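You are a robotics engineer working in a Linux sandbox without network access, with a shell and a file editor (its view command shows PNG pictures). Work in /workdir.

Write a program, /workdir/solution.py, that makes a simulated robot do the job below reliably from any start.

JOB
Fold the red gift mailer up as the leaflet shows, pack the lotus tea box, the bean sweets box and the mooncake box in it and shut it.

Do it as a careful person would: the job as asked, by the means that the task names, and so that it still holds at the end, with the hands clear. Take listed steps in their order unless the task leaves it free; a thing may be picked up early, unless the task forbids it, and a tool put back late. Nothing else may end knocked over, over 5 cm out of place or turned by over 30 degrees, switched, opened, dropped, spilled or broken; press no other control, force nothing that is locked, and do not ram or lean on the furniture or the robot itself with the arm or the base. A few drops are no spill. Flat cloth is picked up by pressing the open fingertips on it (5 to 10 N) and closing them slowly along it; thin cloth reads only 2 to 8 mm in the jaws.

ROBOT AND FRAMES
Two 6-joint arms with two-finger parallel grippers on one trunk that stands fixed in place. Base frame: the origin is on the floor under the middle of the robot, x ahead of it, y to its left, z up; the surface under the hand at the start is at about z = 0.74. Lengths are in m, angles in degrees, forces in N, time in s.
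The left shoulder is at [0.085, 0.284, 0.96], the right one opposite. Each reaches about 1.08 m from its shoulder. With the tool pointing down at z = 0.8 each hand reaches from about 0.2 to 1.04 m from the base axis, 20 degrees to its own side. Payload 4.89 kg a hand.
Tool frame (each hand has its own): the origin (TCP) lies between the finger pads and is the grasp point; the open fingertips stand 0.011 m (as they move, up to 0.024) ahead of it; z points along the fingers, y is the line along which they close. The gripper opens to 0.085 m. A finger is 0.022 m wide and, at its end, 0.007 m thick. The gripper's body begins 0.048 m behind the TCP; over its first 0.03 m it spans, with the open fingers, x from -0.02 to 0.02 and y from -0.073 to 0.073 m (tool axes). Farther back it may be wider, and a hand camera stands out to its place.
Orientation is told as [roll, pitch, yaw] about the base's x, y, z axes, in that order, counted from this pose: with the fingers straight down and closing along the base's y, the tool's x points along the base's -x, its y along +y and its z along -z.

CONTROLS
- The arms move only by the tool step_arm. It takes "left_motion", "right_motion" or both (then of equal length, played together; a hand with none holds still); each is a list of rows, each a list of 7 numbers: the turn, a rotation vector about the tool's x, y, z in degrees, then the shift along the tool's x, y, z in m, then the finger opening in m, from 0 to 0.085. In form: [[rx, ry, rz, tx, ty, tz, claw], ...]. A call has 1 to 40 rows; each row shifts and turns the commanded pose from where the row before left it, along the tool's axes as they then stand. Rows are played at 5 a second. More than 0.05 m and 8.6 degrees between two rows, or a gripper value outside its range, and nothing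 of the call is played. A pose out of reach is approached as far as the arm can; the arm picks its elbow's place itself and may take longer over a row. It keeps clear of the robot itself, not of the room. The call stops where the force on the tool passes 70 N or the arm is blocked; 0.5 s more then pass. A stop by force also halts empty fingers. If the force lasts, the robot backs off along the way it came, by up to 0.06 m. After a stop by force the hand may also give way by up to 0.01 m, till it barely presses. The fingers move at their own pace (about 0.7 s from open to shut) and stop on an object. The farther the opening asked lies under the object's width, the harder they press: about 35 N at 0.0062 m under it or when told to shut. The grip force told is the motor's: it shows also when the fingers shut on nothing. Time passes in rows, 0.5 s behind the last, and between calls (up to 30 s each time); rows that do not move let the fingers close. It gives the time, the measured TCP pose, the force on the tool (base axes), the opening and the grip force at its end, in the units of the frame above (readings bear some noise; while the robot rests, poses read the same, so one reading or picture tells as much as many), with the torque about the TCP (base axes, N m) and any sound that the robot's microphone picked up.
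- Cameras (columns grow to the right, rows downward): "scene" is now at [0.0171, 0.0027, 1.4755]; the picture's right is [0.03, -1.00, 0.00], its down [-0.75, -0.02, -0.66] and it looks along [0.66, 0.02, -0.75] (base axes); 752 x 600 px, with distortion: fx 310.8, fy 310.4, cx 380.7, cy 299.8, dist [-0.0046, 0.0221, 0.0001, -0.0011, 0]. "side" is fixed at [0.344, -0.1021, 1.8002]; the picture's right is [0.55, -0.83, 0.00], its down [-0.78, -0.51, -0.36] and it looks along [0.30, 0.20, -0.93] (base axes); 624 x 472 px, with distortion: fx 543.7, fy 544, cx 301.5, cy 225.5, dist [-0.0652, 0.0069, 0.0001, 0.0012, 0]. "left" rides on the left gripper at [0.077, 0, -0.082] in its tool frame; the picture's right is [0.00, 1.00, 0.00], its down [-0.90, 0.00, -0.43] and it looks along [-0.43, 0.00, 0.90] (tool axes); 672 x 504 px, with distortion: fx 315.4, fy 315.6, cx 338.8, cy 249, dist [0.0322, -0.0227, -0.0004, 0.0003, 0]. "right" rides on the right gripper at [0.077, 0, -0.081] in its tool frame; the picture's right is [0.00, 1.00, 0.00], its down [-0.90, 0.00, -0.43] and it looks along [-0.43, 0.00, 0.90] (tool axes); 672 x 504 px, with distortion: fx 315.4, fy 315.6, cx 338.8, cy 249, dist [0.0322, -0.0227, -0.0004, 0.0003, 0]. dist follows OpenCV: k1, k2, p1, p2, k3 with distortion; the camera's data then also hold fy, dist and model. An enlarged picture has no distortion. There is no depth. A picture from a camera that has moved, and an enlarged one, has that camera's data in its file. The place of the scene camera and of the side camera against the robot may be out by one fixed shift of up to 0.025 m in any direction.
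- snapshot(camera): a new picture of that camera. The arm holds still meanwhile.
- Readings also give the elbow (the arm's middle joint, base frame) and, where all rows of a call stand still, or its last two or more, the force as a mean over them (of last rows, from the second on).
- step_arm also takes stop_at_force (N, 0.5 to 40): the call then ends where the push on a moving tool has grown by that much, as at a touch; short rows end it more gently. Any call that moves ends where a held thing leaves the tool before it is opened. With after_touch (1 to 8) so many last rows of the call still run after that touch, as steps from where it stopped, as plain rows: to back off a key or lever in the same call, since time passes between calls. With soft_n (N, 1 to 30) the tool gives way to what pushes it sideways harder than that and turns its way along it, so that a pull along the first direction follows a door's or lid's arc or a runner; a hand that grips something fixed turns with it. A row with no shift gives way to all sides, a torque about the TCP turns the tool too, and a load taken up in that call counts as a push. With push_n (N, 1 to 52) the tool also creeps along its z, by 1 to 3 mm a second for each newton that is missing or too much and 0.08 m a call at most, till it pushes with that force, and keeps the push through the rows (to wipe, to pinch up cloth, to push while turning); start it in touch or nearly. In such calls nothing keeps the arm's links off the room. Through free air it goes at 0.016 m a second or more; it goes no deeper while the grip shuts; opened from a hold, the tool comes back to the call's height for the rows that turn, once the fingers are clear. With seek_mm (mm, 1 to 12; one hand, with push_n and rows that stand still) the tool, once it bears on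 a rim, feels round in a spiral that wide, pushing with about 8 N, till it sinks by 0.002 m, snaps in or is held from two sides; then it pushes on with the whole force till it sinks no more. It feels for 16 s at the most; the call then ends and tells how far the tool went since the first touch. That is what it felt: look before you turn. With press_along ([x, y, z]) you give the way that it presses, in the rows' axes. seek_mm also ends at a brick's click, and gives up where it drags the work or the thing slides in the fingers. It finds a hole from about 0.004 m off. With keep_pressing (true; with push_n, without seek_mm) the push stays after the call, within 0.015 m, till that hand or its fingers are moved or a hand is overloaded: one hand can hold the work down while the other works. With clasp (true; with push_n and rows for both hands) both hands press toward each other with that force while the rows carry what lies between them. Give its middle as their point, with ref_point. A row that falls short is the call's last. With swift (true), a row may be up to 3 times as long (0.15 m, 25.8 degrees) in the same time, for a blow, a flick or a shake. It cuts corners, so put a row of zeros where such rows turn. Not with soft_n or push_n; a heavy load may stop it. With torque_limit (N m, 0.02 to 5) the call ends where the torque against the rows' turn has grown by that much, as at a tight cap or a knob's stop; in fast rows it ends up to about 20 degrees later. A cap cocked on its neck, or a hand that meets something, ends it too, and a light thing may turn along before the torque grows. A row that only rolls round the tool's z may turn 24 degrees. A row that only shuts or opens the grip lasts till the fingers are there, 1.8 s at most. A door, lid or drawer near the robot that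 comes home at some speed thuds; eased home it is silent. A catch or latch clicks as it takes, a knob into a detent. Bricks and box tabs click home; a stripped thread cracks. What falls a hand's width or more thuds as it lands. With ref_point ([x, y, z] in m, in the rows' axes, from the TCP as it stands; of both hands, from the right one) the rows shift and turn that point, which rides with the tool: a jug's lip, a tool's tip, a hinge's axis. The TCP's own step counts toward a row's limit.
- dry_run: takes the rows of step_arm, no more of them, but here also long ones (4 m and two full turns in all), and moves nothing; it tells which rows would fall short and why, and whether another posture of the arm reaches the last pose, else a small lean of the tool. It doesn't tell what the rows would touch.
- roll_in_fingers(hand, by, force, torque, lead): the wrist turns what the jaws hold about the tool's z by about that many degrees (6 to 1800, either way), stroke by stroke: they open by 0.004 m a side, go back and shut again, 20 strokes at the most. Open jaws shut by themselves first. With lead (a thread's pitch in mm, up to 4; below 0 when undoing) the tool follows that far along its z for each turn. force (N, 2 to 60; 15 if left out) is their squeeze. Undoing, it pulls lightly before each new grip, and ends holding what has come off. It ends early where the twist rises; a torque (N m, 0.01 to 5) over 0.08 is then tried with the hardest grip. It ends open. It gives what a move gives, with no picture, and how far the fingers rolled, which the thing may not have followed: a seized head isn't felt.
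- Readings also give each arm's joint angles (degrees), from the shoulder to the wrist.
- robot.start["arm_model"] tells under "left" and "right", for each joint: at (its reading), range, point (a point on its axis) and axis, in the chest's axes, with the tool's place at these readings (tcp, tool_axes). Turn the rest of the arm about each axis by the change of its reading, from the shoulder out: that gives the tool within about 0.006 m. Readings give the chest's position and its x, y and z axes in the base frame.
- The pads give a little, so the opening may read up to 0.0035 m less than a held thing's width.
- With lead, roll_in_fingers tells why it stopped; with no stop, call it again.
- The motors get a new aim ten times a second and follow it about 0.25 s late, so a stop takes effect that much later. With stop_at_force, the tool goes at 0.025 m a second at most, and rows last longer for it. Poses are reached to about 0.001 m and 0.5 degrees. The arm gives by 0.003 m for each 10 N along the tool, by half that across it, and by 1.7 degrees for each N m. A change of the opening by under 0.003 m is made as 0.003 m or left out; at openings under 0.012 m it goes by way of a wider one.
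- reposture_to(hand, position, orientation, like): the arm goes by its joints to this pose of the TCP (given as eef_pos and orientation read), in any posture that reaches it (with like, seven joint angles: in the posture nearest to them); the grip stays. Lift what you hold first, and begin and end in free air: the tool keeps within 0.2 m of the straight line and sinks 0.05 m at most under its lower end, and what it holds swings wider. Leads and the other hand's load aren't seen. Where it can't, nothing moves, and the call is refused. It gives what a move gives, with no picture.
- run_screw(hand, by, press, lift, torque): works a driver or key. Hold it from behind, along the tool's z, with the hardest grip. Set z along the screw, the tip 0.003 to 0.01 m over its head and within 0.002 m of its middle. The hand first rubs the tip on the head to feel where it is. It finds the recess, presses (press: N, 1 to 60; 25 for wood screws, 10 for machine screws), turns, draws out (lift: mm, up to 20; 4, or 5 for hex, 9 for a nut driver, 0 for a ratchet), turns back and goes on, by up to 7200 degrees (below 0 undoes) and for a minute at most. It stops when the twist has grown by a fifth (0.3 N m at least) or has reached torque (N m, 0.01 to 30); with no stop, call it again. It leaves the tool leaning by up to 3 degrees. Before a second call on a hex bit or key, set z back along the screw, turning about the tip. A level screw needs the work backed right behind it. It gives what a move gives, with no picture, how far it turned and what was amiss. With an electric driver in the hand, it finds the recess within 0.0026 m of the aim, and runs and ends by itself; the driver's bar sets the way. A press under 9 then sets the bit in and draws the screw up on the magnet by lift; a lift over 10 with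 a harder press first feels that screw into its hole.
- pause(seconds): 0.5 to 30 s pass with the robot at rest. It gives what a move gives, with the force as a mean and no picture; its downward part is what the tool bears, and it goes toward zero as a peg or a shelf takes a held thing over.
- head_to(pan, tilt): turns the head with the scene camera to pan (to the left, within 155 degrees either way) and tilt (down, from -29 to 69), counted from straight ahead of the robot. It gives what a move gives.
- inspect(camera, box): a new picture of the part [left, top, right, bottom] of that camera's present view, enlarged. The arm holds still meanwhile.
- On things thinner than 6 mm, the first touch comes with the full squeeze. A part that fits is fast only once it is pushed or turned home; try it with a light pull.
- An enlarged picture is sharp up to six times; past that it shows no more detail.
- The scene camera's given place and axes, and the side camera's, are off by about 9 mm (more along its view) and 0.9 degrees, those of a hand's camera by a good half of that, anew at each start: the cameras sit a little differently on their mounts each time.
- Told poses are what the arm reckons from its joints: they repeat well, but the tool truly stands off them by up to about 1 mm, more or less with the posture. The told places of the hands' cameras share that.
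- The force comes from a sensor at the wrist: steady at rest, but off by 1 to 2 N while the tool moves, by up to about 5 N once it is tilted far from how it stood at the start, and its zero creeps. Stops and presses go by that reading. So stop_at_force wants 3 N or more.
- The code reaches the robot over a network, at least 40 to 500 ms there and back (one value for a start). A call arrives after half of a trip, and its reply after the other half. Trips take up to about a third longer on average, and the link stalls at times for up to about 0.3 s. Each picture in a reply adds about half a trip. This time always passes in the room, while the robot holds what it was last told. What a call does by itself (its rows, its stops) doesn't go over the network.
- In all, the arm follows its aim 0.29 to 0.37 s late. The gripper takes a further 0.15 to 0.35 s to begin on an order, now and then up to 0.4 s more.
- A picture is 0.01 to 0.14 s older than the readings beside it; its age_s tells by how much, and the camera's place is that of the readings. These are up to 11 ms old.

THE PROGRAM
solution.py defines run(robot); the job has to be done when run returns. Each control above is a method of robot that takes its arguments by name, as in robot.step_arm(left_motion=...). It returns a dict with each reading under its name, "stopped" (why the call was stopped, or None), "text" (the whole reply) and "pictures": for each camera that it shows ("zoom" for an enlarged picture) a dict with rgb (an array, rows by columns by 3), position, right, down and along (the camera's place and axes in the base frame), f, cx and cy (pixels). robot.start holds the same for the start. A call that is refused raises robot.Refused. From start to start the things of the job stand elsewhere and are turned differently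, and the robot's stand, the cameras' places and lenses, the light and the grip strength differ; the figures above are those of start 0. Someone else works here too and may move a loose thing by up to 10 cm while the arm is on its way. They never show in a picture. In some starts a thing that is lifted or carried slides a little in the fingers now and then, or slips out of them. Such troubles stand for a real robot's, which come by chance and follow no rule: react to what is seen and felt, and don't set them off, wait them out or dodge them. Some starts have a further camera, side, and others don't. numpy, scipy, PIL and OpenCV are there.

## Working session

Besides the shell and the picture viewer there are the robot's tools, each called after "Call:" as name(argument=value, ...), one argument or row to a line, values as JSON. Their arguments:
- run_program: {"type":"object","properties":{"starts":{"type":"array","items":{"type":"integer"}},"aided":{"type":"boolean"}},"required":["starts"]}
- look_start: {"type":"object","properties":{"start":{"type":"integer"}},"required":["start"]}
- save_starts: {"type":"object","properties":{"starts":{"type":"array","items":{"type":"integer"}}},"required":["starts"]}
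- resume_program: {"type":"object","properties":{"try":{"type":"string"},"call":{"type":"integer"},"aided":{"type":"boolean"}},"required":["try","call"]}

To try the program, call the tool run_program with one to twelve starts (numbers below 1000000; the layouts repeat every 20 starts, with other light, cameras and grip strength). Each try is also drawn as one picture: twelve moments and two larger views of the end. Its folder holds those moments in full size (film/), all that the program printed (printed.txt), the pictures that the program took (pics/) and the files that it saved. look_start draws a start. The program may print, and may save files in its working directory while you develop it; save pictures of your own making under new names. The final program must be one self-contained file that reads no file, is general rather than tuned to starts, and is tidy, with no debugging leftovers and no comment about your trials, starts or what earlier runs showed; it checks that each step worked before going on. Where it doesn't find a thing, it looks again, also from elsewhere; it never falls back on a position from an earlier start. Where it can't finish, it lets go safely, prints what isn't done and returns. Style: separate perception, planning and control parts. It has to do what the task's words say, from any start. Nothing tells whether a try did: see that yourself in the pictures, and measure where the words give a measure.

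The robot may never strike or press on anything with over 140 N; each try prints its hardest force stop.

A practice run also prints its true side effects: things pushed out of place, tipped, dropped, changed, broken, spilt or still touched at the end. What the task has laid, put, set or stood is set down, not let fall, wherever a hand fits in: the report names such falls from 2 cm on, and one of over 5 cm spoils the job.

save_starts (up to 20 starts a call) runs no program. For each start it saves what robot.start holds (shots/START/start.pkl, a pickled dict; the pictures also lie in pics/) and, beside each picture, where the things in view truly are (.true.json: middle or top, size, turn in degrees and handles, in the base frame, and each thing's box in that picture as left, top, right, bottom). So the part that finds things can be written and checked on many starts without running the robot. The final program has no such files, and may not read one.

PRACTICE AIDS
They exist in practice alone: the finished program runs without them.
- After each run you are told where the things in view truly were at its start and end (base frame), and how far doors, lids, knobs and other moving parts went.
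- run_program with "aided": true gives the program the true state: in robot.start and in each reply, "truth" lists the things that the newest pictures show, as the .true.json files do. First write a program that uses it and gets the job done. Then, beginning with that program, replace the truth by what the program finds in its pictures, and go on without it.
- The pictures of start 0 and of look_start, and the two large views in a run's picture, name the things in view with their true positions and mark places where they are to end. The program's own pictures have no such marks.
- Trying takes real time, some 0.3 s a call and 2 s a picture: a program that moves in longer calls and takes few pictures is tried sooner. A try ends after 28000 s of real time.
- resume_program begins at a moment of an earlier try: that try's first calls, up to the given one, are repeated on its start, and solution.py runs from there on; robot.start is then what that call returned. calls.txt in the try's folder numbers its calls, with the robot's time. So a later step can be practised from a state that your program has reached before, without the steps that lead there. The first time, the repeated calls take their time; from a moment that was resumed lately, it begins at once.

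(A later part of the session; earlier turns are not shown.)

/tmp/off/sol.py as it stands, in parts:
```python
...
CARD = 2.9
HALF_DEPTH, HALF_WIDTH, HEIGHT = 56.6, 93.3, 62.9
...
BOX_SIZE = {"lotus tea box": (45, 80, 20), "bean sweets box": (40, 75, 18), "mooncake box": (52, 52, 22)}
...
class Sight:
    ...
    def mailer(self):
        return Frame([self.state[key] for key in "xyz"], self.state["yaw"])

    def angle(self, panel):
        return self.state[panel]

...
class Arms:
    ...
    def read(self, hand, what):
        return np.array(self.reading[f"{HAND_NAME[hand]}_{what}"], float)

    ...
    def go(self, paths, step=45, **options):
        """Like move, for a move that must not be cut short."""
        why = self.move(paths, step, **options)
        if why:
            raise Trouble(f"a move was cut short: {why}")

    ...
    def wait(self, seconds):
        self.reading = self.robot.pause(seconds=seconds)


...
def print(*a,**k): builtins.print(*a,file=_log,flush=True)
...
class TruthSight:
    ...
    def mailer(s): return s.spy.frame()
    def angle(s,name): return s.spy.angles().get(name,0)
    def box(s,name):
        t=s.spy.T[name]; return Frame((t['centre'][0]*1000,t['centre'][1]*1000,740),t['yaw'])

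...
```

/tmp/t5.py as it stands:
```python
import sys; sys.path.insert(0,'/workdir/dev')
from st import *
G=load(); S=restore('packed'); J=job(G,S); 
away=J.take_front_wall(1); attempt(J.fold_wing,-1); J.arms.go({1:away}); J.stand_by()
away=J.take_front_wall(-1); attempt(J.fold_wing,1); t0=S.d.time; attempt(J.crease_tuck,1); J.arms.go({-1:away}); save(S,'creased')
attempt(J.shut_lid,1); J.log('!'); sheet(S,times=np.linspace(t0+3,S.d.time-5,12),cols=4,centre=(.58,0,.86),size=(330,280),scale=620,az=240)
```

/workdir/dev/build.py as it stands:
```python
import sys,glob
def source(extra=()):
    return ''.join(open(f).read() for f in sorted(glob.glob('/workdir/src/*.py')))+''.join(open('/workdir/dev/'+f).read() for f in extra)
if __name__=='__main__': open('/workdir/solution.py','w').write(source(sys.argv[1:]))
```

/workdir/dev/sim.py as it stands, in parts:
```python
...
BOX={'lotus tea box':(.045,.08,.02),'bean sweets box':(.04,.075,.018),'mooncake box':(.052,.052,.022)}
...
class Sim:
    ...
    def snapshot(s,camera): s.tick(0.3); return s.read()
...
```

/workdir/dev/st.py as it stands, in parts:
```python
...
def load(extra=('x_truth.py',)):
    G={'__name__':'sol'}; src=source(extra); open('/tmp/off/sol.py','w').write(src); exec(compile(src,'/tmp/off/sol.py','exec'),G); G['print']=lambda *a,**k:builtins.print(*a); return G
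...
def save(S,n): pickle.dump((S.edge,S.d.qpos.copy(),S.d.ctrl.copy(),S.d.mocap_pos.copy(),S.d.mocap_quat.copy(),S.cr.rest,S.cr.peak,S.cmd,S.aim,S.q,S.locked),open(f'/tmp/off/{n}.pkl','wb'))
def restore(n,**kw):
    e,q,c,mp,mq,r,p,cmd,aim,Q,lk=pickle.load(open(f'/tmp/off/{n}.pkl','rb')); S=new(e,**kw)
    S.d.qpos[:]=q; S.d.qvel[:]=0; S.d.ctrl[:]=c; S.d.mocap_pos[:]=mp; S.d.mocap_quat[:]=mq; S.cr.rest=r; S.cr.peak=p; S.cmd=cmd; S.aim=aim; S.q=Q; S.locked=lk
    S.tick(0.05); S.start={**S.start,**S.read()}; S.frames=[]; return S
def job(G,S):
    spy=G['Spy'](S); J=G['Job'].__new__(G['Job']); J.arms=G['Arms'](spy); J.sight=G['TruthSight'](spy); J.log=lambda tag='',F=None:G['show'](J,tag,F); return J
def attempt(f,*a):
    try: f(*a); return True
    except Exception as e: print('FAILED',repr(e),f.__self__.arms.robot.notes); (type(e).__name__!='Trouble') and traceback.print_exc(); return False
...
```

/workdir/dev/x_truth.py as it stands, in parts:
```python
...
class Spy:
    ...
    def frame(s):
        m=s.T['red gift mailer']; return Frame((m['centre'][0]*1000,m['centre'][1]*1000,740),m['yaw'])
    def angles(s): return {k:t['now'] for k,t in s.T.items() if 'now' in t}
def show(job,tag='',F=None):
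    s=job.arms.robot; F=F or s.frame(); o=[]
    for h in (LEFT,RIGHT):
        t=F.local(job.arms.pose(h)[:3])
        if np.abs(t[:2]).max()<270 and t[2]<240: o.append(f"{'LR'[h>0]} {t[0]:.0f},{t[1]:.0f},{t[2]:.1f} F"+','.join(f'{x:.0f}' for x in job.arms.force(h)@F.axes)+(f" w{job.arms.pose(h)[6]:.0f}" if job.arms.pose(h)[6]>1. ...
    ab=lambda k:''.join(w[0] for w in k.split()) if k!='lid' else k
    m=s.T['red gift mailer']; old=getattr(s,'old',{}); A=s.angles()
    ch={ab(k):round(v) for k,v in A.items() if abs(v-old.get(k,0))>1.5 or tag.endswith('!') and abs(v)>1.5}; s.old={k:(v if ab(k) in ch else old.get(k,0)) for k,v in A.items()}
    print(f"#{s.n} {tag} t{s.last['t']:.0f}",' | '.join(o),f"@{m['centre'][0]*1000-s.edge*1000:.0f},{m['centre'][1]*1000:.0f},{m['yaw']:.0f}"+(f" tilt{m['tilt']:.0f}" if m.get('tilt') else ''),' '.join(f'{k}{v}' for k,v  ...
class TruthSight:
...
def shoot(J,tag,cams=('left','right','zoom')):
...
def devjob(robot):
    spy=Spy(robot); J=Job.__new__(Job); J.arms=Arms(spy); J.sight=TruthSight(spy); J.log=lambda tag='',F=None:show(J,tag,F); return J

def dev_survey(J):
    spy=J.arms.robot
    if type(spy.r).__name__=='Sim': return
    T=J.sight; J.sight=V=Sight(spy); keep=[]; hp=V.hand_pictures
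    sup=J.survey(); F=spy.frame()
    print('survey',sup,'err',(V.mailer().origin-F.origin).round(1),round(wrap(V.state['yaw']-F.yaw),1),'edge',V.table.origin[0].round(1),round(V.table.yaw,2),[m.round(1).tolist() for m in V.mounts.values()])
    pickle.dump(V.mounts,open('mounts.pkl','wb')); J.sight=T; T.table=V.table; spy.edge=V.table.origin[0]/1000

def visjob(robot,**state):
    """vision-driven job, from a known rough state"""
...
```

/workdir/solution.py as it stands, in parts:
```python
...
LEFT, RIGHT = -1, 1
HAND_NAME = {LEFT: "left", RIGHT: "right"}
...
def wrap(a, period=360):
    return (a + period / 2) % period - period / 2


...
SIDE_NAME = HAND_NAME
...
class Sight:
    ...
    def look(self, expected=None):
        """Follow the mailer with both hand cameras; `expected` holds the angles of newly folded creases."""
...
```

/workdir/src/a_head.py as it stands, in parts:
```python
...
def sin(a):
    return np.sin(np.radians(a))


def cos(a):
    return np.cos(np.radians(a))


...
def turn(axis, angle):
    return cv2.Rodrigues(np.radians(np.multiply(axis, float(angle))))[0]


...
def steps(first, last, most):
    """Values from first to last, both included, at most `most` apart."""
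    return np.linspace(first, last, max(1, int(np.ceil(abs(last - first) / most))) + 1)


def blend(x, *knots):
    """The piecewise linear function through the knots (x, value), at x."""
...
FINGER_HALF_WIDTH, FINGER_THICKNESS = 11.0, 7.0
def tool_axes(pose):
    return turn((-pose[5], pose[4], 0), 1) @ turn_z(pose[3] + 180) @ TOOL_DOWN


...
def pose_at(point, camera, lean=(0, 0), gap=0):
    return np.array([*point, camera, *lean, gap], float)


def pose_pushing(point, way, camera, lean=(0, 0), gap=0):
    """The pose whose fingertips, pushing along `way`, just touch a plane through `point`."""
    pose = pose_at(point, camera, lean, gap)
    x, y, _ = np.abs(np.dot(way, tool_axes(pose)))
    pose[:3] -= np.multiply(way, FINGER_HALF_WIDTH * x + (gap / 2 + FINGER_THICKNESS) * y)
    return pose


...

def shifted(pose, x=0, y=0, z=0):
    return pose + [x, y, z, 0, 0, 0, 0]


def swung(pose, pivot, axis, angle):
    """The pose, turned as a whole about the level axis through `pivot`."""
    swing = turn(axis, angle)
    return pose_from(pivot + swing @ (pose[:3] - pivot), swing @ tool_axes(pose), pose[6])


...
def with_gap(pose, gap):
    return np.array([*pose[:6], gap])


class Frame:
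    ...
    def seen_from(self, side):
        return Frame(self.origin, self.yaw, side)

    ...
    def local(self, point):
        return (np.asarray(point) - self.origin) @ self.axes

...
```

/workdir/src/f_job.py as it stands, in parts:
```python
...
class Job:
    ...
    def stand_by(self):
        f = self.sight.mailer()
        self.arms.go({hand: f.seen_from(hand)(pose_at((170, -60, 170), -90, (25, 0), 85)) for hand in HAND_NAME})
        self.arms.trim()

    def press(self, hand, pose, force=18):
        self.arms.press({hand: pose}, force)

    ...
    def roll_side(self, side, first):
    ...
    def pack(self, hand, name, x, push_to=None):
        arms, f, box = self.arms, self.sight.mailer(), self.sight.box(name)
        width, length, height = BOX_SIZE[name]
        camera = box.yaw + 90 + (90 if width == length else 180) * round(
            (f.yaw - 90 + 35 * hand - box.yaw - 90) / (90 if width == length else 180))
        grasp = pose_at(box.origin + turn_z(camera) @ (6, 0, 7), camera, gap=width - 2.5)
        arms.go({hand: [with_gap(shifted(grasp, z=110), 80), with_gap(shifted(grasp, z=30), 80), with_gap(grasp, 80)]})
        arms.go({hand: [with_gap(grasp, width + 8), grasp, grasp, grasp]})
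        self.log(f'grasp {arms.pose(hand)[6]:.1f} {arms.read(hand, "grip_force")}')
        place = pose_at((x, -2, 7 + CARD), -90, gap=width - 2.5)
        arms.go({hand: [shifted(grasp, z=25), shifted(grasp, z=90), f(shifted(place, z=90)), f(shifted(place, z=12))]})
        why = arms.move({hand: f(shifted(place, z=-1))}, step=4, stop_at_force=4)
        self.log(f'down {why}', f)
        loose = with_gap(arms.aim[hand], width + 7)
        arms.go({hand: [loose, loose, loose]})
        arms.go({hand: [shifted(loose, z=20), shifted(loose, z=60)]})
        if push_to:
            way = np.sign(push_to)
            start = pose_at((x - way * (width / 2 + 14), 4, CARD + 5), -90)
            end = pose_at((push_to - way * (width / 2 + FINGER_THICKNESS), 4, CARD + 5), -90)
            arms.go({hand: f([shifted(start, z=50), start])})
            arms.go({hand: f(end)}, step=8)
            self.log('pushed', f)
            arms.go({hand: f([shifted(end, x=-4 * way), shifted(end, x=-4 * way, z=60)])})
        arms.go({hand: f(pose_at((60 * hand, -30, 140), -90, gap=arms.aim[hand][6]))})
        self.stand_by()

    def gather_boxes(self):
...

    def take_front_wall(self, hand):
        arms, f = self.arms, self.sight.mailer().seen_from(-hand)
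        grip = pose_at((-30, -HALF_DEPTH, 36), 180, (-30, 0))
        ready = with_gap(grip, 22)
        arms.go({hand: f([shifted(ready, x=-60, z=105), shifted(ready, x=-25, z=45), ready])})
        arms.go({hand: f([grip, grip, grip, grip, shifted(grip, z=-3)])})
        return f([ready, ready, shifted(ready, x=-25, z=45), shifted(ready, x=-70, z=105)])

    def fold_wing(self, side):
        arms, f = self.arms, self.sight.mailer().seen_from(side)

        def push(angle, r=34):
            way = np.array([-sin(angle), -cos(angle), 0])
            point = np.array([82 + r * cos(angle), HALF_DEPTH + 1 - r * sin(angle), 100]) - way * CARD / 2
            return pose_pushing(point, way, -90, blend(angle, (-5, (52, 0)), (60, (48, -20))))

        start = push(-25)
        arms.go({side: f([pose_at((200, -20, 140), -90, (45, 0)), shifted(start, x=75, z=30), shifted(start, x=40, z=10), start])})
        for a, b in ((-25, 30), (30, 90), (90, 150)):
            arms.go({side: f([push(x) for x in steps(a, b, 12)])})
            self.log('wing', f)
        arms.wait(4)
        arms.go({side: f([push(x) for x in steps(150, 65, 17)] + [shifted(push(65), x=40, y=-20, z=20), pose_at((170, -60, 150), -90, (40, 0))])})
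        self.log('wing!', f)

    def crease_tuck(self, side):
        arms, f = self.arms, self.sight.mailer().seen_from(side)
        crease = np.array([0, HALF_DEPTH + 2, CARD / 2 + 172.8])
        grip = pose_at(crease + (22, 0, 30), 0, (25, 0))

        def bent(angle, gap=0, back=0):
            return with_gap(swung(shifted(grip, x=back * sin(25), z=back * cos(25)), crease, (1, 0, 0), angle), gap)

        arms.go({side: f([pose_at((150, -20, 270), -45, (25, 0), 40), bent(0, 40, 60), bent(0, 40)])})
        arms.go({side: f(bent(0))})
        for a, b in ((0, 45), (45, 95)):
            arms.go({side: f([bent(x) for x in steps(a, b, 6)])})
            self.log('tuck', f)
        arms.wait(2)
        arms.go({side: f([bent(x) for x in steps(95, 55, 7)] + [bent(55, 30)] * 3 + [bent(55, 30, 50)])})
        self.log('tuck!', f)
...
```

```bash
cd /workdir; cp -r src /tmp/src_bak1; python3 - <<'E'
import re
p='src/a_head.py'; s=open(p).read()
s=s.replace('''def shifted(pose''','''def pose_touching(point, way, which, camera, lean=(0, 0), gap=0):
    """Like pose_pushing, for the one finger on the side `which`."""
    pose = pose_at(point, camera, lean, gap)
    axes = tool_axes(pose)
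    x, y, _ = np.abs(np.dot(way, axes))
    pose[:3] -= np.multiply(way, FINGER_HALF_WIDTH * x + FINGER_THICKNESS / 2 * y)
    pose[:3] -= axes[:, 1] * np.sign(axes[:, 1] @ which) * (gap + FINGER_THICKNESS) / 2
    return pose


def shifted(pose''')
open(p,'w').write(s)
p='src/f_job.py'; s=open(p).read()
s=s.replace('''        arms.go({hand: [shifted(grasp, z=25), shifted(grasp, z=90), f(shifted(place, z=90)), f(shifted(place, z=12))]})
''','''        beside = pose_at((240 * hand, -20, 100), -90, gap=width - 2.5)
        arms.go({hand: [shifted(grasp, z=25), shifted(grasp, z=90), *f([beside, shifted(place, z=90), shifted(place, z=12)])]})
''')
i=s.index('    def take_front_wall')
s=s[:i]+'''    def take_front_wall(self, hand):
        arms, f = self.arms, self.sight.mailer().seen_from(-hand)
        grip = pose_at((28, -HALF_DEPTH, 38), 180, (-35, 0))
        ready = with_gap(grip, 22)
        arms.go({hand: f([shifted(ready, x=-110, y=-15, z=105), shifted(ready, x=-32, z=45), ready])})
        arms.go({hand: f([grip, grip, grip, grip, shifted(grip, z=-3)])})
        return f([ready, ready, shifted(ready, x=-32, z=45), shifted(ready, x=-110, y=-15, z=105)])

    def fold_wing(self, side, peak=152):
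        """Sweep the wing round with one fingertip, the other going behind the lid to back it."""
        arms, f = self.arms, self.sight.mailer().seen_from(side)
        crease = np.array([82, HALF_DEPTH + 3, 118])

        def push(angle, r=36):
            way = np.array([-sin(angle), -cos(angle), 0])
            point = crease + [r * cos(angle), -r * sin(angle), 0] - way * CARD / 2
            pose = pose_touching(point, way, (0, -1, 0), 0, (55, 0))
            gap = blend(angle, (30, 0), (70, 1)) * (crease[1] + CARD / 2 + blend(angle, (110, 8), (140, 0)) - pose[1])
            return pose_touching(point, way, (0, -1, 0), 0, (55, 0), max(gap, 0))

        start = push(-25)
        arms.go({side: f([pose_at((200, -20, 150), 0, (45, 0)), shifted(start, x=70, z=30), shifted(start, x=35, z=15), start])})
        for a, b in ((-25, 30), (30, 90), (90, 125), (125, peak)):
            arms.go({side: f([push(x) for x in steps(a, b, 8)])})
            self.log('wing', f)
        arms.wait(4)
        arms.go({side: f([push(x) for x in steps(peak, 75, 10)] + [shifted(push(75), x=50, z=30), pose_at((180, -40, 170), 0, (40, 0), 44)])})
        self.log('wing!', f)

    def crease_tuck(self, side):
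        arms, f = self.arms, self.sight.mailer().seen_from(side)
        crease = np.array([0, HALF_DEPTH + 4, CARD / 2 + 172.8])
        grip = pose_at(crease + (22, 0, 30), 0, (25, 0))

        def bent(angle, gap=0, back=0):
            return with_gap(swung(shifted(grip, x=back * sin(25), z=back * cos(25)), crease, (1, 0, 0), angle), gap)

        arms.go({side: f([pose_at((150, -20, 270), 0, (25, 0), 40), bent(0, 40, 60), bent(0, 40)])})
        arms.go({side: f(bent(0))})
        for a, b in ((0, 45), (45, 84)):
            arms.go({side: f([bent(x) for x in steps(a, b, 6)])})
            self.log('tuck', f)
        arms.wait(2)
        arms.go({side: f([bent(x) for x in steps(84, 46, 7)] + [bent(46, 30)] * 3 + [bent(46, 30, 50)])})
        self.log('tuck!', f)

    def shut_lid(self, side):
        arms, f = self.arms, self.sight.mailer().seen_from(side)
        hinge = np.array([0, HALF_DEPTH + 63.1 * cos(self.sight.angle("back wall")), CARD / 2 + 63.1])
        start = self.sight.angle("back wall") + self.sight.angle("lid") - 90
        rest = self.sight.angle("tuck flap")
        stop = pose_pushing((0, hinge[1] + CARD / 2, 45), (0, -1, 0), 180, (-45, 25))

        def on_tuck(lid, tuck, r=30):
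            way = -turn((1, 0, 0), lid + tuck)[:, 1]
            point = hinge + turn((1, 0, 0), lid) @ (0, 0, 109.7) + turn((1, 0, 0), lid + tuck) @ (0, CARD / 2, r)
            return pose_touching(point, way, (0, -1, 0), 0, (0, -blend(lid, (15, 0), (69, 22))), 46)

        arms.go({side: f([shifted(on_tuck(start, rest), y=10, z=60), shifted(on_tuck(start, rest), z=6)]),
                 -side: f([pose_at((-200, -20, 140), 180, (-45, 0)), shifted(stop, x=-190, y=25, z=70), shifted(stop, y=20, z=10), stop])})
        self.log('near', f)
        for a, b in ((0, 15), (15, 30), (30, 45), (45, 58), (58, 69)):
            a = max(a, start)
            arms.go({side: f([on_tuck(x, blend(x, (start, rest), (14, 70), (24, 100), (45, 112))) for x in steps(a, b, 1.5)])}, step=8)
            self.log('lid', f)

        def on_lid(lid, gap):
            point = hinge + turn((1, 0, 0), lid) @ (0, CARD / 2, 66)
            return pose_touching(point, -turn((1, 0, 0), lid)[:, 1], (0, 1, 0), 0, (0, -blend(lid, (72, 22), (90, 8))), gap)

        for lid, gap in ((70, 52), (72, 58), (74, 64)):
            arms.go({side: f(on_lid(lid, gap))})
            self.log('lid', f)
        for a, b in ((74, 84), (84, 90), (90, 95)):
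            arms.go({side: f([on_lid(x, 64) for x in steps(a, b, 2)])}, step=8)
            self.log('lid', f)
        arms.wait(3)
        arms.go({side: f([on_lid(x, 64) for x in steps(95, 78, 4)] + [shifted(on_lid(78, 64), x=20, z=60)]),
                 -side: f([shifted(stop, y=10, z=5)])}, step=10)
        self.log('shut!', f)
        arms.go({-side: f([shifted(stop, x=-60, y=20, z=70), shifted(stop, x=-170, z=110)])})
        self.stand_by()
'''
open(p,'w').write(s)
E
cat > /tmp/t4.py <<'E'
import sys; sys.path.insert(0,'/workdir/dev')
from st import *
G=load(); S=restore('rolled'); J=job(G,S)
attempt(J.pack,1,'lotus tea box',15,61); attempt(J.pack,-1,'bean sweets box',-15,-63.5); attempt(J.pack,-1,'mooncake box',-2.5); attempt(J.gather_boxes); save(S,'packed')
F=J.sight.mailer(); print([(F.local(J.sight.box(n).origin).round(1),round(G['wrap'](J.sight.box(n).yaw-F.yaw,90))) for n in BOX])
E
time python3 /tmp/t4.py; time python3 /tmp/t5.py
```

```text
#2 grasp 44.9 13.298576161530455 t6 L -170,-60,170.4 F-0,0,-0 w85 @202,0,-94 fw85 bw85 lid4 rfe90 rbe90 row90 rwt90 riw90 lfe90 lbe90 low90 lwt90 liw90
#4 down None t13 L -170,-60,170.4 F-0,0,0 w85 | R 15,-1,9.6 F-0,-0,-0 w45 @202,0,-94 
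#8 pushed t20 L -170,-60,170.4 F-0,-0,0 w85 | R 31,4,8.3 F-0,-0,0 @202,-4,-94  TOUCH rfol/ltb:5.6
#13 grasp 39.9 13.13794697038638 t29 R 170,-60,170.2 F0,-0,0 w85 @202,-4,-94 
#15 down None t36 L -15,-2,8.9 F0,0,-1 w40 | R 170,-60,170.2 F0,0,0 w85 @202,-4,-94 
#19 pushed t43 L -36,5,7.8 F1,0,1 | R 170,-60,170.2 F0,0,0 w85 @202,-1,-94 
#24 grasp 51.9 13.58074503670828 t51 R 170,-60,170.3 F-0,-0,0 w85 @202,-1,-94 
#26 down None t57 L -3,-2,9.2 F-0,-0,-0 w52 | R 170,-60,170.3 F0,-0,0 w85 @202,-1,-94 
#33 gather t69 L -170,-60,169.8 F0,0,0 w85 | R -2,4,22.0 F0,0,9 w70 @203,-1,-94 
#34 gather t72 L -170,-60,169.8 F0,-0,0 w85 | R -3,4,21.6 F-1,-0,6 w55 @203,-1,-94 
[(array([57.9,  3.1,  0. ]), 0), (array([-58.1,   2.8,   0. ]), 0), (array([-3.2,  3.7,  0. ]), 0)]
#4 wing t13 L 117,52,118.1 F1,1,0 | R 28,-57,36.9 F0,-1,7 w3 @204,-1,-94 tilt1 fw90 bw91 lid11 rfe90 rbe90 row90 rwt90 riw90 lfe90 lbe90 low90 lwt90 liw90 llw8 NEAR rcam/row:6 NEAR lcpl/llw:6 rcam/row:6
#5 wing t16 L 92,49,118.1 F6,3,1 w42 | R 26,-57,36.5 F-6,-2,5 w3 @203,-4,-95 tilt1 lid24 llw32 NEAR rcam/row:5 rcam/rwt:6
#6 wing t18 L 75,50,118.4 F21,11,3 w36 | R 22,-59,36.4 F-21,-8,5 w4 @198,-12,-99 lid27 tf-6 llw36 TOUCH rcyl/tf:1.0 NEAR rcyl/tf:0 rcam/row:4 rcam/rwt:4
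#7 wing t19 L 56,52,118.4 F4,3,2 w21 | R 27,-58,35.6 F-5,-3,3 w3 @202,-7,-95 tf-2 llw16 TOUCH rcyl/tf:1.2 lfol/llw:9.8 NEAR rcyl/tf:0 rcam/row:1 rcam/rwt:2 lcpl/llw:3 rcam/fw:6
#9 wing! t27 L 180,-40,169.3 F0,-0,0 w44 | R 28,-57,35.2 F0,-1,1 w3 @204,-5,-94 fw90 bw85 lid11 tf0 rfe90 rbe90 row90 rwt90 riw90 lfe90 lbe90 low90 lwt90 liw90 llw14 TOUCH rcyl/tf:0.8 TOUCH lfol/lid:6.5 rcyl/tf:3.7 lfol/llw:6.4 NEAR lcpl/llw:1 rcyl/tf:-1 rcam/fw:4 rcam/rfe:5 rcam/row:1 rcam/rwt:2
#15 wing t45 L 28,-57,36.6 F1,-0,7 w3 | R 117,51,118.0 F0,0,0 @204,-5,-94 bw91 lid16 rlw4 NEAR rcam/fw:5 rcam/rfe:5 rcam/row:2 rcam/rwt:2 NEAR lcam/low:6 NEAR lcam/low:6 rcpl/rlw:6
#16 wing t48 L 27,-57,36.4 F-5,-2,7 w3 | R 91,49,118.5 F6,3,1 w42 @204,-3,-94 tilt1 lid26 tf-2 rlw30 TOUCH lcyl/tf:0.2 NEAR lcam/low:5 lcyl/tf:0 lcam/lwt:6
#17 wing t50 L 22,-58,36.1 F-21,-10,5 w4 | R 75,50,118.5 F22,11,4 w36 @200,7,-90 tf-5 rlw36 TOUCH lcyl/tf:2.1 NEAR lcyl/tf:0 lcam/low:4 lcam/lwt:5
#18 wing t52 L 27,-57,35.4 F-6,-4,3 w3 | R 55,52,118.1 F4,4,3 w21 @204,0,-94 lid28 tf-4 rlw15 TOUCH lcyl/tf:2.0 rfol/rlw:5.1 NEAR lcyl/tf:-1 lcam/low:2 lcam/lwt:2
#20 wing! t59 L 28,-57,35.0 F0,-1,1 w3 | R 180,-40,170.0 F-0,-0,0 w44 @204,-2,-94 fw90 bw85 lid12 tf0 rfe90 rbe90 row90 rwt90 riw90 rlw14 lfe90 lbe90 low90 lwt90 liw90 llw14 TOUCH lcyl/tf:1.2 TOUCH rfol/lid:7.4 lcyl/tf:8.7 rfol/rlw:6.6 NEAR lcyl/tf:0 lcam/fw:5 lcam/lfe:5 lcam/low:2 lcam/lwt:2 rcpl/rlw:1
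#23 tuck t65 L 31,-56,35.0 F-0,2,1 w3 | R 22,39,195.3 F-0,-2,-1 w3 @205,-2,-94 lid7 tf42 NEAR lcam/fw:5 lcam/lfe:6 lcam/low:2 lcam/lwt:3 NEAR lcam/fw:5 lcam/lfe:6 lcam/low:2 lcam/lwt:3 NEAR lcam/low:2 lcam/lwt:2 lcam/fw:5 lcam/lfe:6
#24 tuck t68 L 31,-56,35.0 F0,3,1 w3 | R 22,30,177.2 F0,-2,2 w3 @206,-2,-94 tf82 NEAR lcam/fw:5 lcam/lfe:6 lcam/low:2 lcam/lwt:2
#26 tuck! t73 L 31,-56,34.8 F0,-0,0 w3 | R 42,6,226.9 F1,-0,-0 w30 @205,-2,-94 fw90 bw85 lid12 tf43 rfe90 rbe90 row90 rwt90 riw90 rlw14 lfe90 lbe90 low90 lwt90 liw90 llw14 NEAR lcam/lfe:6 lcam/low:2 lcam/lwt:2 lcam/fw:5
#28 near t79 L -0,72,44.8 F0,1,0 | R -0,55,201.9 F-0,-0,-0 w46 @205,-2,-94 fw85 bw89 lid14 NEAR lcam/fw:6 lcam/low:3 lcam/lwt:3 TOUCH lcpl/lid:0.7 NEAR ldrv/lid:1 ldrv/llw:4 lcpl/llw:5
#29 lid t82 L -0,72,44.7 F-0,-0,-0 | R -0,30,173.8 F0,-1,3 w46 @205,-2,-94 bw87 lid23 tf60 TOUCH lcpl/lid:0.4 NEAR ldrv/lid:1 ldrv/llw:5 lcpl/lid:0
#30 lid t84 L -0,73,44.8 F-0,3,0 | R -1,8,146.5 F0,-6,8 w47 @205,-2,-94 lid39 tf96 NEAR ldrv/lid:3 lcpl/lid:2
#31 lid t88 L -0,73,44.9 F-1,7,0 | R -0,-7,123.4 F0,-7,6 w47 @206,-2,-94 bw85 lid55 tf106 rlw12 llw12 TOUCH lfol/bw:7.0
#32 lid t90 L -0,74,45.0 F-1,7,1 | R -1,-17,102.7 F-0,-7,4 w47 @206,-1,-94 lid67 rlw5 llw5 TOUCH lfol/bw:7.5
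#33 lid t93 L -0,74,45.1 F-1,7,1 | R 0,-22,85.0 F-0,-7,4 w47 @206,-1,-94 lid77 rlw-1 llw-1 TOUCH lfol/bw:7.5
#34 lid t94 L -0,73,45.0 F-1,4,2 | R 0,-27,80.4 F0,-3,3 w52 @205,-1,-94 tf93 TOUCH lfol/bw:7.2
#35 lid t95 L -0,72,44.7 F-0,-0,0 | R 0,-29,80.3 F1,2,11 w59 @203,-1,-94 lid72 rlw2 llw2 TOUCH lfol/bw:10.3
#36 lid t96 L -0,72,44.7 F0,-0,0 | R -0,-33,76.8 F1,2,11 w64 @201,-1,-94 lid75 rlw0 llw0
#37 lid t98 L -0,72,44.7 F0,0,0 | R -0,-38,71.2 F1,-0,17 w65 @200,-1,-94 lid84 tf90 rwt92 rlw-7 lwt92 llw-7
#38 lid t99 L -0,72,44.7 F0,-0,0 | R -0,-39,69.5 F0,-1,25 w65 @196,-1,-94 lid86 tf89 riw88 rlw-9 liw88 llw-9
#39 lid t101 L -0,72,44.7 F-0,0,-0 | R -0,-40,68.6 F-0,-4,45 w66 @194,-1,-94 
#41 shut! t107 L 0,82,49.5 F-0,0,-0 | R 20,-35,130.6 F-0,-0,0 w64 @207,-9,-92 fw85 bw85 lid53 tf63 rfe90 rbe90 row90 rwt90 riw90 rlw13 lfe90 lbe90 low90 lwt90 liw90 llw13
#43 ! t113 L -170,-60,169.8 F-0,-0,0 w85 | R 170,-60,169.8 F0,0,0 w85 @207,-9,-92 fw85 bw85 lid50 tf60 rfe90 rbe90 row90 rwt90 riw90 rlw14 lfe90 lbe90 low90 lwt90 liw90 llw14
real	0m5.230s
user	0m5.286s
sys	0m0.054s

real	0m15.526s
user	0m15.630s
sys	0m0.043s
```

```bash
cd /workdir; python3 - <<'E'
p='src/f_job.py'; s=open(p).read()
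s=s.replace("grip = pose_at((28, -HALF_DEPTH, 38), 180, (-35, 0))","grip = pose_at((28, -HALF_DEPTH, 40), 180, (-30, 0))")
s=s.replace("shifted(ready, x=-32, z=45)","shifted(ready, x=-26, z=45)")
s=s.replace('''        crease = np.array([82, HALF_DEPTH + 3, 118])

        def push(angle, r=36):
            way = np.array([-sin(angle), -cos(angle), 0])
            point = crease + [r * cos(angle), -r * sin(angle), 0] - way * CARD / 2
''','''        crease = np.array([82, HALF_DEPTH + 3, 102])

        def push(angle, r=31):
            way = np.array([-sin(angle), -cos(angle), 0])
            give = blend(angle, (-10, 0), (20, 16), (55, 16), (95, 6), (125, 0))     # of the lid, pulled forward
            point = crease + [r * cos(angle), -r * sin(angle) - give, 0] - way * CARD / 2
''')
s=s.replace("(0, -1, 0), 180, (-45, 25))","(0, -1, 0), 100, (-42, 20))")
s=s.replace("pose_at((-200, -20, 140), 180, (-45, 0))","pose_at((-200, -20, 140), 150, (-42, 0))")
open(p,'w').write(s)
p='dev/x_truth.py'; s=open(p).read()
s=s.replace("if abs(v-old.get(k,0))>1.5 or tag.endswith('!') and abs(v)>1.5}","if abs(v-old.get(k,0))>1.5 or tag.endswith('!') and abs(v)>1.5 and (abs(v-90)>1.5 or k in('lid','tuck flap'))}")
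s=s.replace("old=getattr(s,'old',{}); A=s.angles()","A=s.angles(); old=getattr(s,'old',None) or (A if s.n and type(s.r).__name__=='Sim' else {})")
s=s.replace("*s.notes); s.notes=[]","*dict.fromkeys(' '.join(s.notes).split(' ') if type(s.r).__name__=='Sim' else s.notes)); s.notes=[]")
open(p,'w').write(s)
E
time python3 /tmp/t5.py
```

```text
#4 wing t13 L 113,40,102.0 F2,4,-0 | R 28,-57,38.8 F-0,-3,6 w3 @203,-1,-94 tilt1  NEAR lcpl/llw:2
#5 wing t16 L 92,47,102.1 F4,1,1 w44 | R 27,-57,38.4 F-3,-1,5 w3 @204,-3,-95 lid10 llw82 
#6 wing t18 L 73,49,101.8 F5,0,1 w32 | R 27,-56,38.1 F-5,0,4 w3 @204,-4,-96 bw89 lid6 llw121 
#7 wing t19 L 61,52,101.8 F6,0,-0 w20 | R 26,-57,37.8 F-6,1,4 w3 @202,-6,-97 lid3 llw143 
#9 wing! t27 L 180,-40,169.3 F0,-0,0 w44 | R 28,-57,37.2 F-0,0,1 w3 @204,-3,-95 bw85 lid4 llw83 
#15 wing t45 L 28,-58,38.6 F-0,-3,7 w3 | R 113,39,101.9 F1,4,-1 @204,-4,-95 tilt1 bw91 lid14 rlw22 NEAR rcpl/rlw:1
#16 wing t48 L 27,-57,38.0 F-4,-0,6 w3 | R 91,47,102.5 F4,1,1 w44 @204,-2,-94 lid10 rlw84 
#17 wing t50 L 27,-56,37.7 F-5,-0,5 w3 | R 73,49,101.7 F5,0,1 w32 @204,-0,-93 bw88 lid6 rlw120 
#18 wing t52 L 26,-56,37.5 F-6,0,3 w3 | R 60,52,101.3 F6,1,-0 w20 @203,2,-92 lid3 rlw145 
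#20 wing! t59 L 28,-57,37.0 F-0,-0,1 w3 | R 180,-40,170.0 F-0,-0,0 w44 @205,-1,-94 bw85 lid4 rlw84 llw83 
#23 tuck t65 L 30,-56,36.9 F-0,2,1 w3 | R 22,39,195.4 F-0,-1,-1 w3 @205,-1,-94 lid6 tf43 
#24 tuck t68 L 30,-56,37.0 F0,2,0 w3 | R 22,31,177.2 F-0,-2,1 w3 @205,-2,-95 tf82 
#26 tuck! t73 L 30,-56,36.8 F0,-0,1 w3 | R 42,6,226.9 F1,-0,-0 w30 @205,-1,-94 bw85 lid4 tf43 rlw84 llw83 
FAILED Trouble('a move was cut short: out of reach') ['left hand out of reach row 14 by 0.010 q=[-6.0, 37.0, 85.0, 96.0, 53.0, -175.0]']
#28 ! t80 L -0,75,44.7 F0,0,0 | R -0,74,205.5 F-0,-0,-0 w46 @205,-1,-94 fw85 bw85 lid4 tf43 rlw84 llw83 left hand out of reach row 14 by 0.010 q=[-6.0, 37.0, 85.0, 96.0, 53.0, -175.0]
real	0m11.440s
user	0m11.495s
sys	0m0.058s
```

```bash
cd /workdir; sed -i 's/(0, -1, 0), 100, (-42, 20))/(0, -1, 0), 135, (-40, 28))/; s/def fold_wing(self, side, peak=152)/def fold_wing(self, side, peak=163)/' src/f_job.py; time python3 /tmp/t5.py
```

```text
#4 wing t13 L 113,40,102.0 F2,4,-0 | R 28,-57,38.8 F-0,-3,6 w3 @203,-1,-94 tilt1  NEAR lcpl/llw:2
#5 wing t16 L 92,47,102.1 F4,1,1 w44 | R 27,-57,38.4 F-3,-1,5 w3 @204,-3,-95 lid10 llw82 
#6 wing t18 L 73,49,101.8 F5,0,1 w32 | R 27,-56,38.1 F-5,0,4 w3 @204,-4,-96 bw89 lid6 llw121 
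#7 wing t20 L 57,55,101.8 F7,1,-1 w14 | R 26,-57,37.8 F-7,0,4 w4 @201,-7,-98 lid2 llw156 
#9 wing! t27 L 180,-40,169.3 F0,-0,0 w44 | R 28,-57,37.2 F-0,1,2 w3 @204,-4,-94 bw85 lid4 llw91 
#15 wing t46 L 28,-57,38.6 F-0,-3,7 w3 | R 113,39,101.9 F2,4,-1 @204,-4,-95 tilt1 bw91 lid14 rlw22 NEAR rcpl/rlw:1
#16 wing t48 L 27,-57,38.0 F-3,-1,4 w3 | R 91,47,102.6 F4,1,1 w44 @204,-2,-94 lid10 rlw84 
#17 wing t50 L 26,-56,37.7 F-4,-0,2 w3 | R 73,49,101.7 F5,0,1 w32 @204,-0,-93 bw88 lid6 rlw120 
#18 wing t52 L 26,-56,37.5 F-6,0,3 w4 | R 56,55,101.4 F7,1,0 w14 @203,3,-91 lid3 rlw157 
#20 wing! t60 L 28,-57,36.9 F0,-0,1 w3 | R 180,-40,170.0 F-0,-0,0 w44 @205,-1,-94 bw85 lid4 rlw92 
#23 tuck t66 L 30,-56,36.8 F-0,1,1 w3 | R 22,39,195.3 F-0,-1,-0 w3 @205,-1,-94 lid6 tf43 
#24 tuck t68 L 30,-56,37.0 F0,2,0 w3 | R 22,31,177.2 F-1,-2,-0 w3 @205,-1,-94 tf82 
#26 tuck! t74 L 30,-57,36.9 F0,-0,0 w3 | R 43,6,226.9 F1,-0,-0 w30 @205,-1,-94 bw85 lid4 tf43 rlw92 
#28 near t80 L -0,74,44.8 F-0,0,0 | R -0,74,205.5 F-0,-0,-0 w46 @205,-1,-94 fw85 TOUCH lcpl/lid:0.4
#29 lid t84 L -0,74,44.7 F-0,-0,-0 | R 0,30,174.1 F0,-1,4 w46 @205,-1,-94 bw91 lid13 tf73 TOUCH lcpl/lid:0.3 NEAR ldrv/lid:1 ldrv/llw:2 lcpl/lid:0 lcpl/llw:1
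#30 lid t86 L -0,75,44.6 F-0,2,-0 | R -1,9,145.8 F0,-4,6 w46 @206,-1,-94 bw85 lid37 tf96 
#31 lid t90 L -0,75,44.6 F0,3,-1 | R -0,-6,123.0 F0,-5,5 w47 @207,-1,-94 lid52 tf104 
#32 lid t92 L -0,75,44.6 F-0,4,0 | R -0,-17,102.4 F-0,-5,3 w47 @208,-1,-94 lid64 
#33 lid t95 L 0,76,44.7 F0,5,0 | R 0,-21,84.5 F-0,-6,2 w47 @210,-1,-94 bw88 lid73 
#34 lid t96 L -0,74,44.8 F-0,0,0 | R -0,-26,80.5 F0,1,4 w52 @210,-1,-94 bw90 lid69 tf98 
#35 lid t97 L -0,74,44.7 F-0,-0,0 | R -0,-28,80.9 F0,2,12 w59 @208,-1,-94 lid66 
#36 lid t98 L -0,74,44.7 F0,-0,0 | R -0,-33,74.8 F1,0,4 w64 @206,-1,-94 lid73 
#37 lid t100 L -0,74,44.7 F0,0,0 | R -0,-38,66.9 F0,-0,3 w64 @206,-1,-94 lid84 tf92 
#38 lid t101 L -0,74,44.7 F0,-0,0 | R -0,-38,62.0 F-0,-0,2 w64 @206,-1,-94 lid91 tf88 
#39 lid t103 L -0,74,44.7 F-0,0,-0 | R -0,-38,58.1 F-0,-1,10 w65 @206,-1,-94 lid94 tf85 
#41 shut! t109 L 0,85,49.5 F-0,0,-0 | R 20,-35,130.5 F-0,-0,0 w64 @206,-1,-94 fw85 lid92 tf87 rlw92 
#43 ! t116 L -170,-60,169.8 F-0,-0,0 w85 | R 170,-60,169.8 F0,0,0 w85 @206,-1,-94 fw85 lid92 tf88 rlw92 
real	0m15.181s
user	0m15.083s
sys	0m0.055s
```

```bash
cd /workdir; python3 - <<'E'
p='src/f_job.py'; s=open(p).read()
s=s.replace('''shifted(stop, y=20, z=10), stop])})''','''shifted(stop, y=16)])})''')
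s=s.replace('''            arms.go({side: f([on_tuck(x, blend(x, (start, rest), (14, 70), (24, 100), (45, 112))) for x in steps(a, b, 1.5)])}, step=8)
''','''            arms.go({side: f([on_tuck(x, blend(x, (start, rest), (14, 70), (24, 100), (45, 112))) for x in steps(a, b, 1.5)]),
                     -side: f([shifted(stop, y=blend(x, (10, 16), (20, 0))) for x in steps(a, b, 1.5)])}, step=8)
''')
s=s.replace("(0, -blend(lid, (72, 22), (90, 8))), gap)","(0, -blend(lid, (72, 18), (78, 5))), gap)")
s=s.replace("((70, 52), (72, 58), (74, 64))","((72, 52), (75, 58), (78, 64))").replace("((74, 84), (84, 90), (90, 95))","((78, 84), (84, 90), (90, 95))")
s=s.replace("peak=163","peak=161")
open(p,'w').write(s)
E
python3 /tmp/t5.py | tail -14
cat > dev/x4.py <<'E'
def keep(J,tag,hand):
    s=J.arms.robot; c=HAND_NAME[hand]; r=s.snapshot(camera=c)
    pickle.dump(dict(pics={c:r['pictures'][c]},truth=dict(s.T),seen=s.seen,pose=J.arms.pose(hand),state=dict(getattr(J.sight,'state',{}))),open(f'box_{s.n:03d}_{tag}.pkl','wb'))
def boxes_line(J):
    s=J.arms.robot; F=s.frame(); T=TruthSight(s)
    print('  boxes',[(n[0],F.local(T.box(n).origin)[:2].round().tolist(),round(s.T[n]['centre'][2]*1000-740),round(wrap(T.box(n).yaw-F.yaw,90))) for n in BOX_SIZE if n in s.seen])
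def late(robot):
    J=visjob(robot,fw=76,bw=72,lid=1,tf=1,lfe=83,rfe=83,lbe=83,rbe=83); s=J.arms.robot; V=J.sight; a=J.arms
    for n,c,y in(('lotus tea box',(.548,-.388,.75),-63),('bean sweets box',(.614,.307,.749),-77),('mooncake box',(.768,.234,.751),-139)): s.T.setdefault(n,dict(centre=c,yaw=y))
    V.box=TruthSight(s).box; L=J.log
    def latched(side):
        n=SIDE_NAME[side]; return {n+' outer wall':90,n+' wall top':85,n+' inner wall':95,n+' front ear':90,n+' back ear':90,'front wall':87,'back wall':86}
    def log(tag='',F=None):
        L(tag,F)
        if tag.startswith(('down','pushed','gather')): boxes_line(J)
    try:
        J.log=lambda tag='',F=None: L(tag,F) if tag=='squeeze' else 0
        J.roll_side(RIGHT,True); L('!'); V.look(latched(RIGHT))
        J.log=log
        J.roll_side(LEFT,False); L('!'); V.look(latched(LEFT))
        for hand,name,x,to in((RIGHT,'lotus tea box',15,61),(LEFT,'bean sweets box',-15,-63.5),(LEFT,'mooncake box',-2.5,None)):
            J.pack(hand,name,x,to); V.look(); boxes_line(J)
            a.go({hand:V.mailer()(pose_at((0,-10,100),-90,gap=60))}); keep(J,'in',hand); J.stand_by()
        J.gather_boxes(); V.look(); boxes_line(J)
        away=J.take_front_wall(RIGHT); J.fold_wing(LEFT); a.go({RIGHT:away}); J.stand_by(); L('!'); V.look({'left lid wing':88})
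        away=J.take_front_wall(LEFT); J.fold_wing(RIGHT); J.crease_tuck(RIGHT); a.go({LEFT:away}); J.stand_by(); L('!'); V.look({'right lid wing':88,'tuck flap':43})
        J.shut_lid(RIGHT); L('!'); V.look({'lid':90,'tuck flap':90}); shoot(J,'end',('zoom',)); a.wait(10); L('!')
    except Trouble as e: L('TROUBLE '+str(e))
def early(robot):
    J=devjob(robot); s=J.arms.robot; a=J.arms
    try:
        pickle.dump(dict(pics={'scene':s.snapshot(camera='scene')['pictures']['scene']},truth=dict(s.T)),open('box_000_scene.pkl','wb'))
        dev_survey(J)
        for name in BOX_SIZE:
            if name not in s.T: print('unseen',name); continue
            box=J.sight.box(name); hand=RIGHT if box.origin[1]<0 else LEFT; w,l,h=BOX_SIZE[name]; p=90 if w==l else 180
            a.go({hand:pose_at(box.origin+(0,0,130),180,gap=85)}); keep(J,'high',hand)
            box=J.sight.box(name); cam=box.yaw+90+p*round((180+20*hand-box.yaw-90)/p)
            g=pose_at(box.origin+(0,0,7),cam,gap=w-2.5)
            a.go({hand:with_gap(shifted(g,z=45),85)}); keep(J,'near',hand); box=J.sight.box(name); g[:2]=box.origin[:2]
            a.go({hand:[with_gap(shifted(g,z=25),85),with_gap(g,80),with_gap(g,w+8),g,g,g]}); print(name,'grip',a.pose(hand)[6].round(1),a.read(hand,'grip_force'))
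            a.go({hand:shifted(g,z=90)}); keep(J,'held',hand); print('  up',a.pose(hand)[6].round(1),a.read(hand,'grip_force'),a.force(hand),s.T[name]['centre'],g[:3].round(),s.notes); s.notes=[]
            a.go({hand:[shifted(g,z=10),g,g,with_gap(g,w+8),with_gap(g,w+12),with_gap(g,w+12),with_gap(shifted(g,z=130),w+12)]})
        f=J.sight.table; a.go({LEFT:f(pose_at((-260,60,200),-90,(-25,0),85)),RIGHT:f(pose_at((150,120,200),-90,(0,0),85))}); keep(J,'pre',RIGHT)
        force=(10,16,24)[SID%3]; m=J.sight.mailer(); way=-np.sign(wrap(m.yaw+90))
        tips=pose_at(m.point((0,0,CARD)),-150-way*100,gap=85)
        a.go({RIGHT:[shifted(tips,z=60),shifted(tips,z=3)]}); a.press({RIGHT:tips},force); J.log(f'pressed {force}')
        goal=f.point((0,135,0)); d=(goal-m.origin)[:2]; a.go({RIGHT:shifted(a.aim[RIGHT],*d)},step=15); J.log(f'slid {d.round()}')
        for k in(60,60,60):
            a.go({RIGHT:a.aim[RIGHT]+[0,0,0,way*k,0,0,0]}); J.log(f'turned {way*k}')
        a.go({RIGHT:shifted(a.aim[RIGHT],z=100)}); keep(J,'post',RIGHT); J.log('!')
    except Trouble as e: J.log('TROUBLE '+str(e))
def run(robot):
    (late if robot.start['t']>100 else early)(robot)
E
python3 dev/build.py x_truth.py x4.py; python3 -m pyflakes solution.py 2>/dev/null | head
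```

```text
#28 near t80 L -0,90,44.7 F0,0,0 | R -0,74,205.5 F-0,-0,-0 w46 @205,-1,-94 fw85 
#29 lid t83 L 0,83,44.7 F0,0,-0 | R -1,30,174.1 F-0,-1,4 w46 @205,-1,-94 bw91 lid13 tf73 
#30 lid t86 L 0,75,44.5 F-0,2,-0 | R -0,8,145.7 F0,-4,6 w46 @206,-1,-94 bw85 lid38 tf95 
#31 lid t89 L 0,76,44.4 F-0,3,0 | R -0,-7,122.7 F0,-5,5 w47 @207,-1,-94 lid53 tf102 
#32 lid t92 L 0,76,44.8 F-0,4,-1 | R -1,-17,102.9 F0,-6,4 w47 @210,-1,-94 bw88 lid63 
#33 lid t95 L 0,76,44.6 F0,5,0 | R -0,-21,84.5 F-0,-6,2 w47 @210,-2,-94 lid73 
#34 lid t96 L -0,75,44.6 F-0,0,0 | R 0,-27,80.1 F-0,0,3 w52 @209,-2,-94 bw89 tf98 
#35 lid t96 L -0,75,44.6 F-0,-0,-0 | R 0,-32,79.1 F-0,0,4 w58 @209,-2,-94 lid75 
#36 lid t97 L -0,75,44.6 F-0,0,0 | R 0,-38,78.4 F0,0,3 w64 @208,-2,-94 lid78 tf96 
#37 lid t99 L -0,75,44.6 F-0,0,-0 | R -0,-38,70.7 F0,-0,3 w64 @208,-1,-94 bw88 lid86 tf91 
#38 lid t100 L -0,75,44.6 F-0,-0,0 | R -0,-39,64.0 F0,-0,2 w64 @209,-1,-94 lid91 tf88 
#39 lid t102 L -0,75,44.6 F-0,0,-0 | R -0,-39,59.8 F-1,-0,10 w64 @209,-1,-94 lid94 tf85 
#41 shut! t109 L 0,84,49.8 F0,-0,0 | R 20,-37,137.1 F0,0,0 w64 @209,-1,-94 fw85 bw90 lid92 tf87 
#43 ! t115 L -171,-60,169.3 F0,-0,0 w85 | R 170,-60,170.2 F-0,0,-0 w85 @209,-1,-94 fw85 lid92 tf88 
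```

Call:
resume_program(
  try="016_start18",
  call=86,
  aided=true,
)

```text
start 18: the program ran to its end; ended at 601 s after 169 calls; force stops 0; side effects: none; picture: runs/021_start18/film.png
truly, at the start (base frame, m): red gift mailer middle [0.619, -0.025, 0.741], turned -83.0 degrees; lotus tea box middle [0.548, -0.388, 0.75], turned -63.0 degrees; red gift mailer inside top [0.623, -0.024, 0.743], turned -83.0 degrees; bean sweets box middle [0.614, 0.307, 0.749], turned -77.0 degrees; mooncake box middle [0.768, 0.234, 0.751], turned -139.0 degrees; red gift mailer right inner wall middle [0.642, -0.218, 0.741], turned to 0.0 degrees (shut 90.0, open 0.0); red gift mailer right wall top middle [0.638, -0.184, 0.741], turned to 0.0 degrees (shut 90.0, open 0.0); red gift mailer left inner wall middle [0.597, 0.168, 0.741], turned to 0.0 degrees (shut 90.0, open 0.0); red gift mailer right outer wall middle [0.634, -0.149, 0.741], turned to -0.0 degrees (shut 90.0, open 0.0); red gift mailer right front ear middle [0.547, -0.149, 0.741], turned to -0.0 degrees (shut 90.0, open 0.0); red gift mailer left wall top middle [0.601, 0.134, 0.741], turned to 0.0 degrees (shut 90.0, open 0.0); red gift mailer right back ear middle [0.719, -0.129, 0.741], turned to 0.0 degrees (shut 90.0, open 0.0); red gift mailer left outer wall middle [0.605, 0.099, 0.741], turned to -0.0 degrees (shut 90.0, open 0.0); red gift mailer left front ear middle [0.52, 0.079, 0.741], turned to -0.0 degrees (shut 90.0, open 0.0); red gift mailer left back ear middle [0.692, 0.1, 0.741], turned to 0.0 degrees (shut 90.0, open 0.0); red gift mailer right lid wing middle [0.805, -0.109, 0.741], turned to 0.0 degrees (shut 90.0, open 0.0)
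truly, at the end (base frame, m): red gift mailer middle [0.572, -0.011, 0.741], turned -83.0 degrees; lotus tea box middle [0.582, -0.071, 0.753], turned -83.0 degrees; red gift mailer inside top [0.576, -0.01, 0.743], turned -83.0 degrees; bean sweets box middle [0.551, 0.183, 0.749], turned -82.0 degrees; mooncake box middle [0.575, -0.006, 0.754], turned -83.0 degrees; red gift mailer right lid wing middle [0.581, -0.09, 0.824], turned to 95.4 degrees (shut 90.0, open 0.0); red gift mailer left lid wing middle [0.561, 0.069, 0.824], turned to 93.9 degrees (shut 90.0, open 0.0); red gift mailer right wall top middle [0.584, -0.1, 0.805], turned to 81.5 degrees (shut 90.0, open 0.0); red gift mailer left wall top middle [0.561, 0.079, 0.805], turned to 80.9 degrees (shut 90.0, open 0.0); red gift mailer right front ear middle [0.553, -0.104, 0.771], turned to 89.5 degrees (shut 90.0, open 0.0); red gift mailer left front ear middle [0.53, 0.075, 0.771], turned to 89.5 degrees (shut 90.0, open 0.0); red gift mailer right outer wall middle [0.584, -0.103, 0.773], turned to 89.6 degrees (shut 90.0, open 0.0); red gift mailer left outer wall middle [0.56, 0.082, 0.773], turned to 89.6 degrees (shut 90.0, open 0.0); red gift mailer right inner wall middle [0.583, -0.096, 0.775], turned to 97.8 degrees (shut 90.0, open 0.0); red gift mailer left inner wall middle [0.561, 0.075, 0.775], turned to 98.4 degrees (shut 90.0, open 0.0); red gift mailer tuck flap middle [0.519, -0.017, 0.87], turned to 57.8 degrees (shut 90.0, open 0.0)
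truly, parts that move: red gift mailer right inner wall turns from 90 (shut) to 0 (open) degrees: 0 at the start, 0 to 101 on the way, 97.8 at the end; red gift mailer right wall top turns from 90 (shut) to 0 (open) degrees: 0 at the start, 0 to 98.8 on the way, 81.5 at the end; red gift mailer left inner wall turns from 90 (shut) to 0 (open) degrees: 0 at the start, 0 to 99.6 on the way, 98.4 at the end; red gift mailer right outer wall turns from 90 (shut) to 0 (open) degrees: -0 at the start, -0 to 90.4 on the way, 89.6 at the end; red gift mailer right front ear turns from 90 (shut) to 0 (open) degrees: -0 at the start, -0 to 90 on the way, 89.5 at the end; red gift mailer left wall top turns from 90 (shut) to 0 (open) degrees: 0 at the start, 0 to 99.1 on the way, 80.9 at the end; red gift mailer right back ear turns from 90 (shut) to 0 (open) degrees: 0 at the start, 0 to 90 on the way, 89.5 at the end; red gift mailer left outer wall turns from 90 (shut) to 0 (open) degrees: -0 at the start, -0 to 90.4 on the way, 89.6 at the end
```

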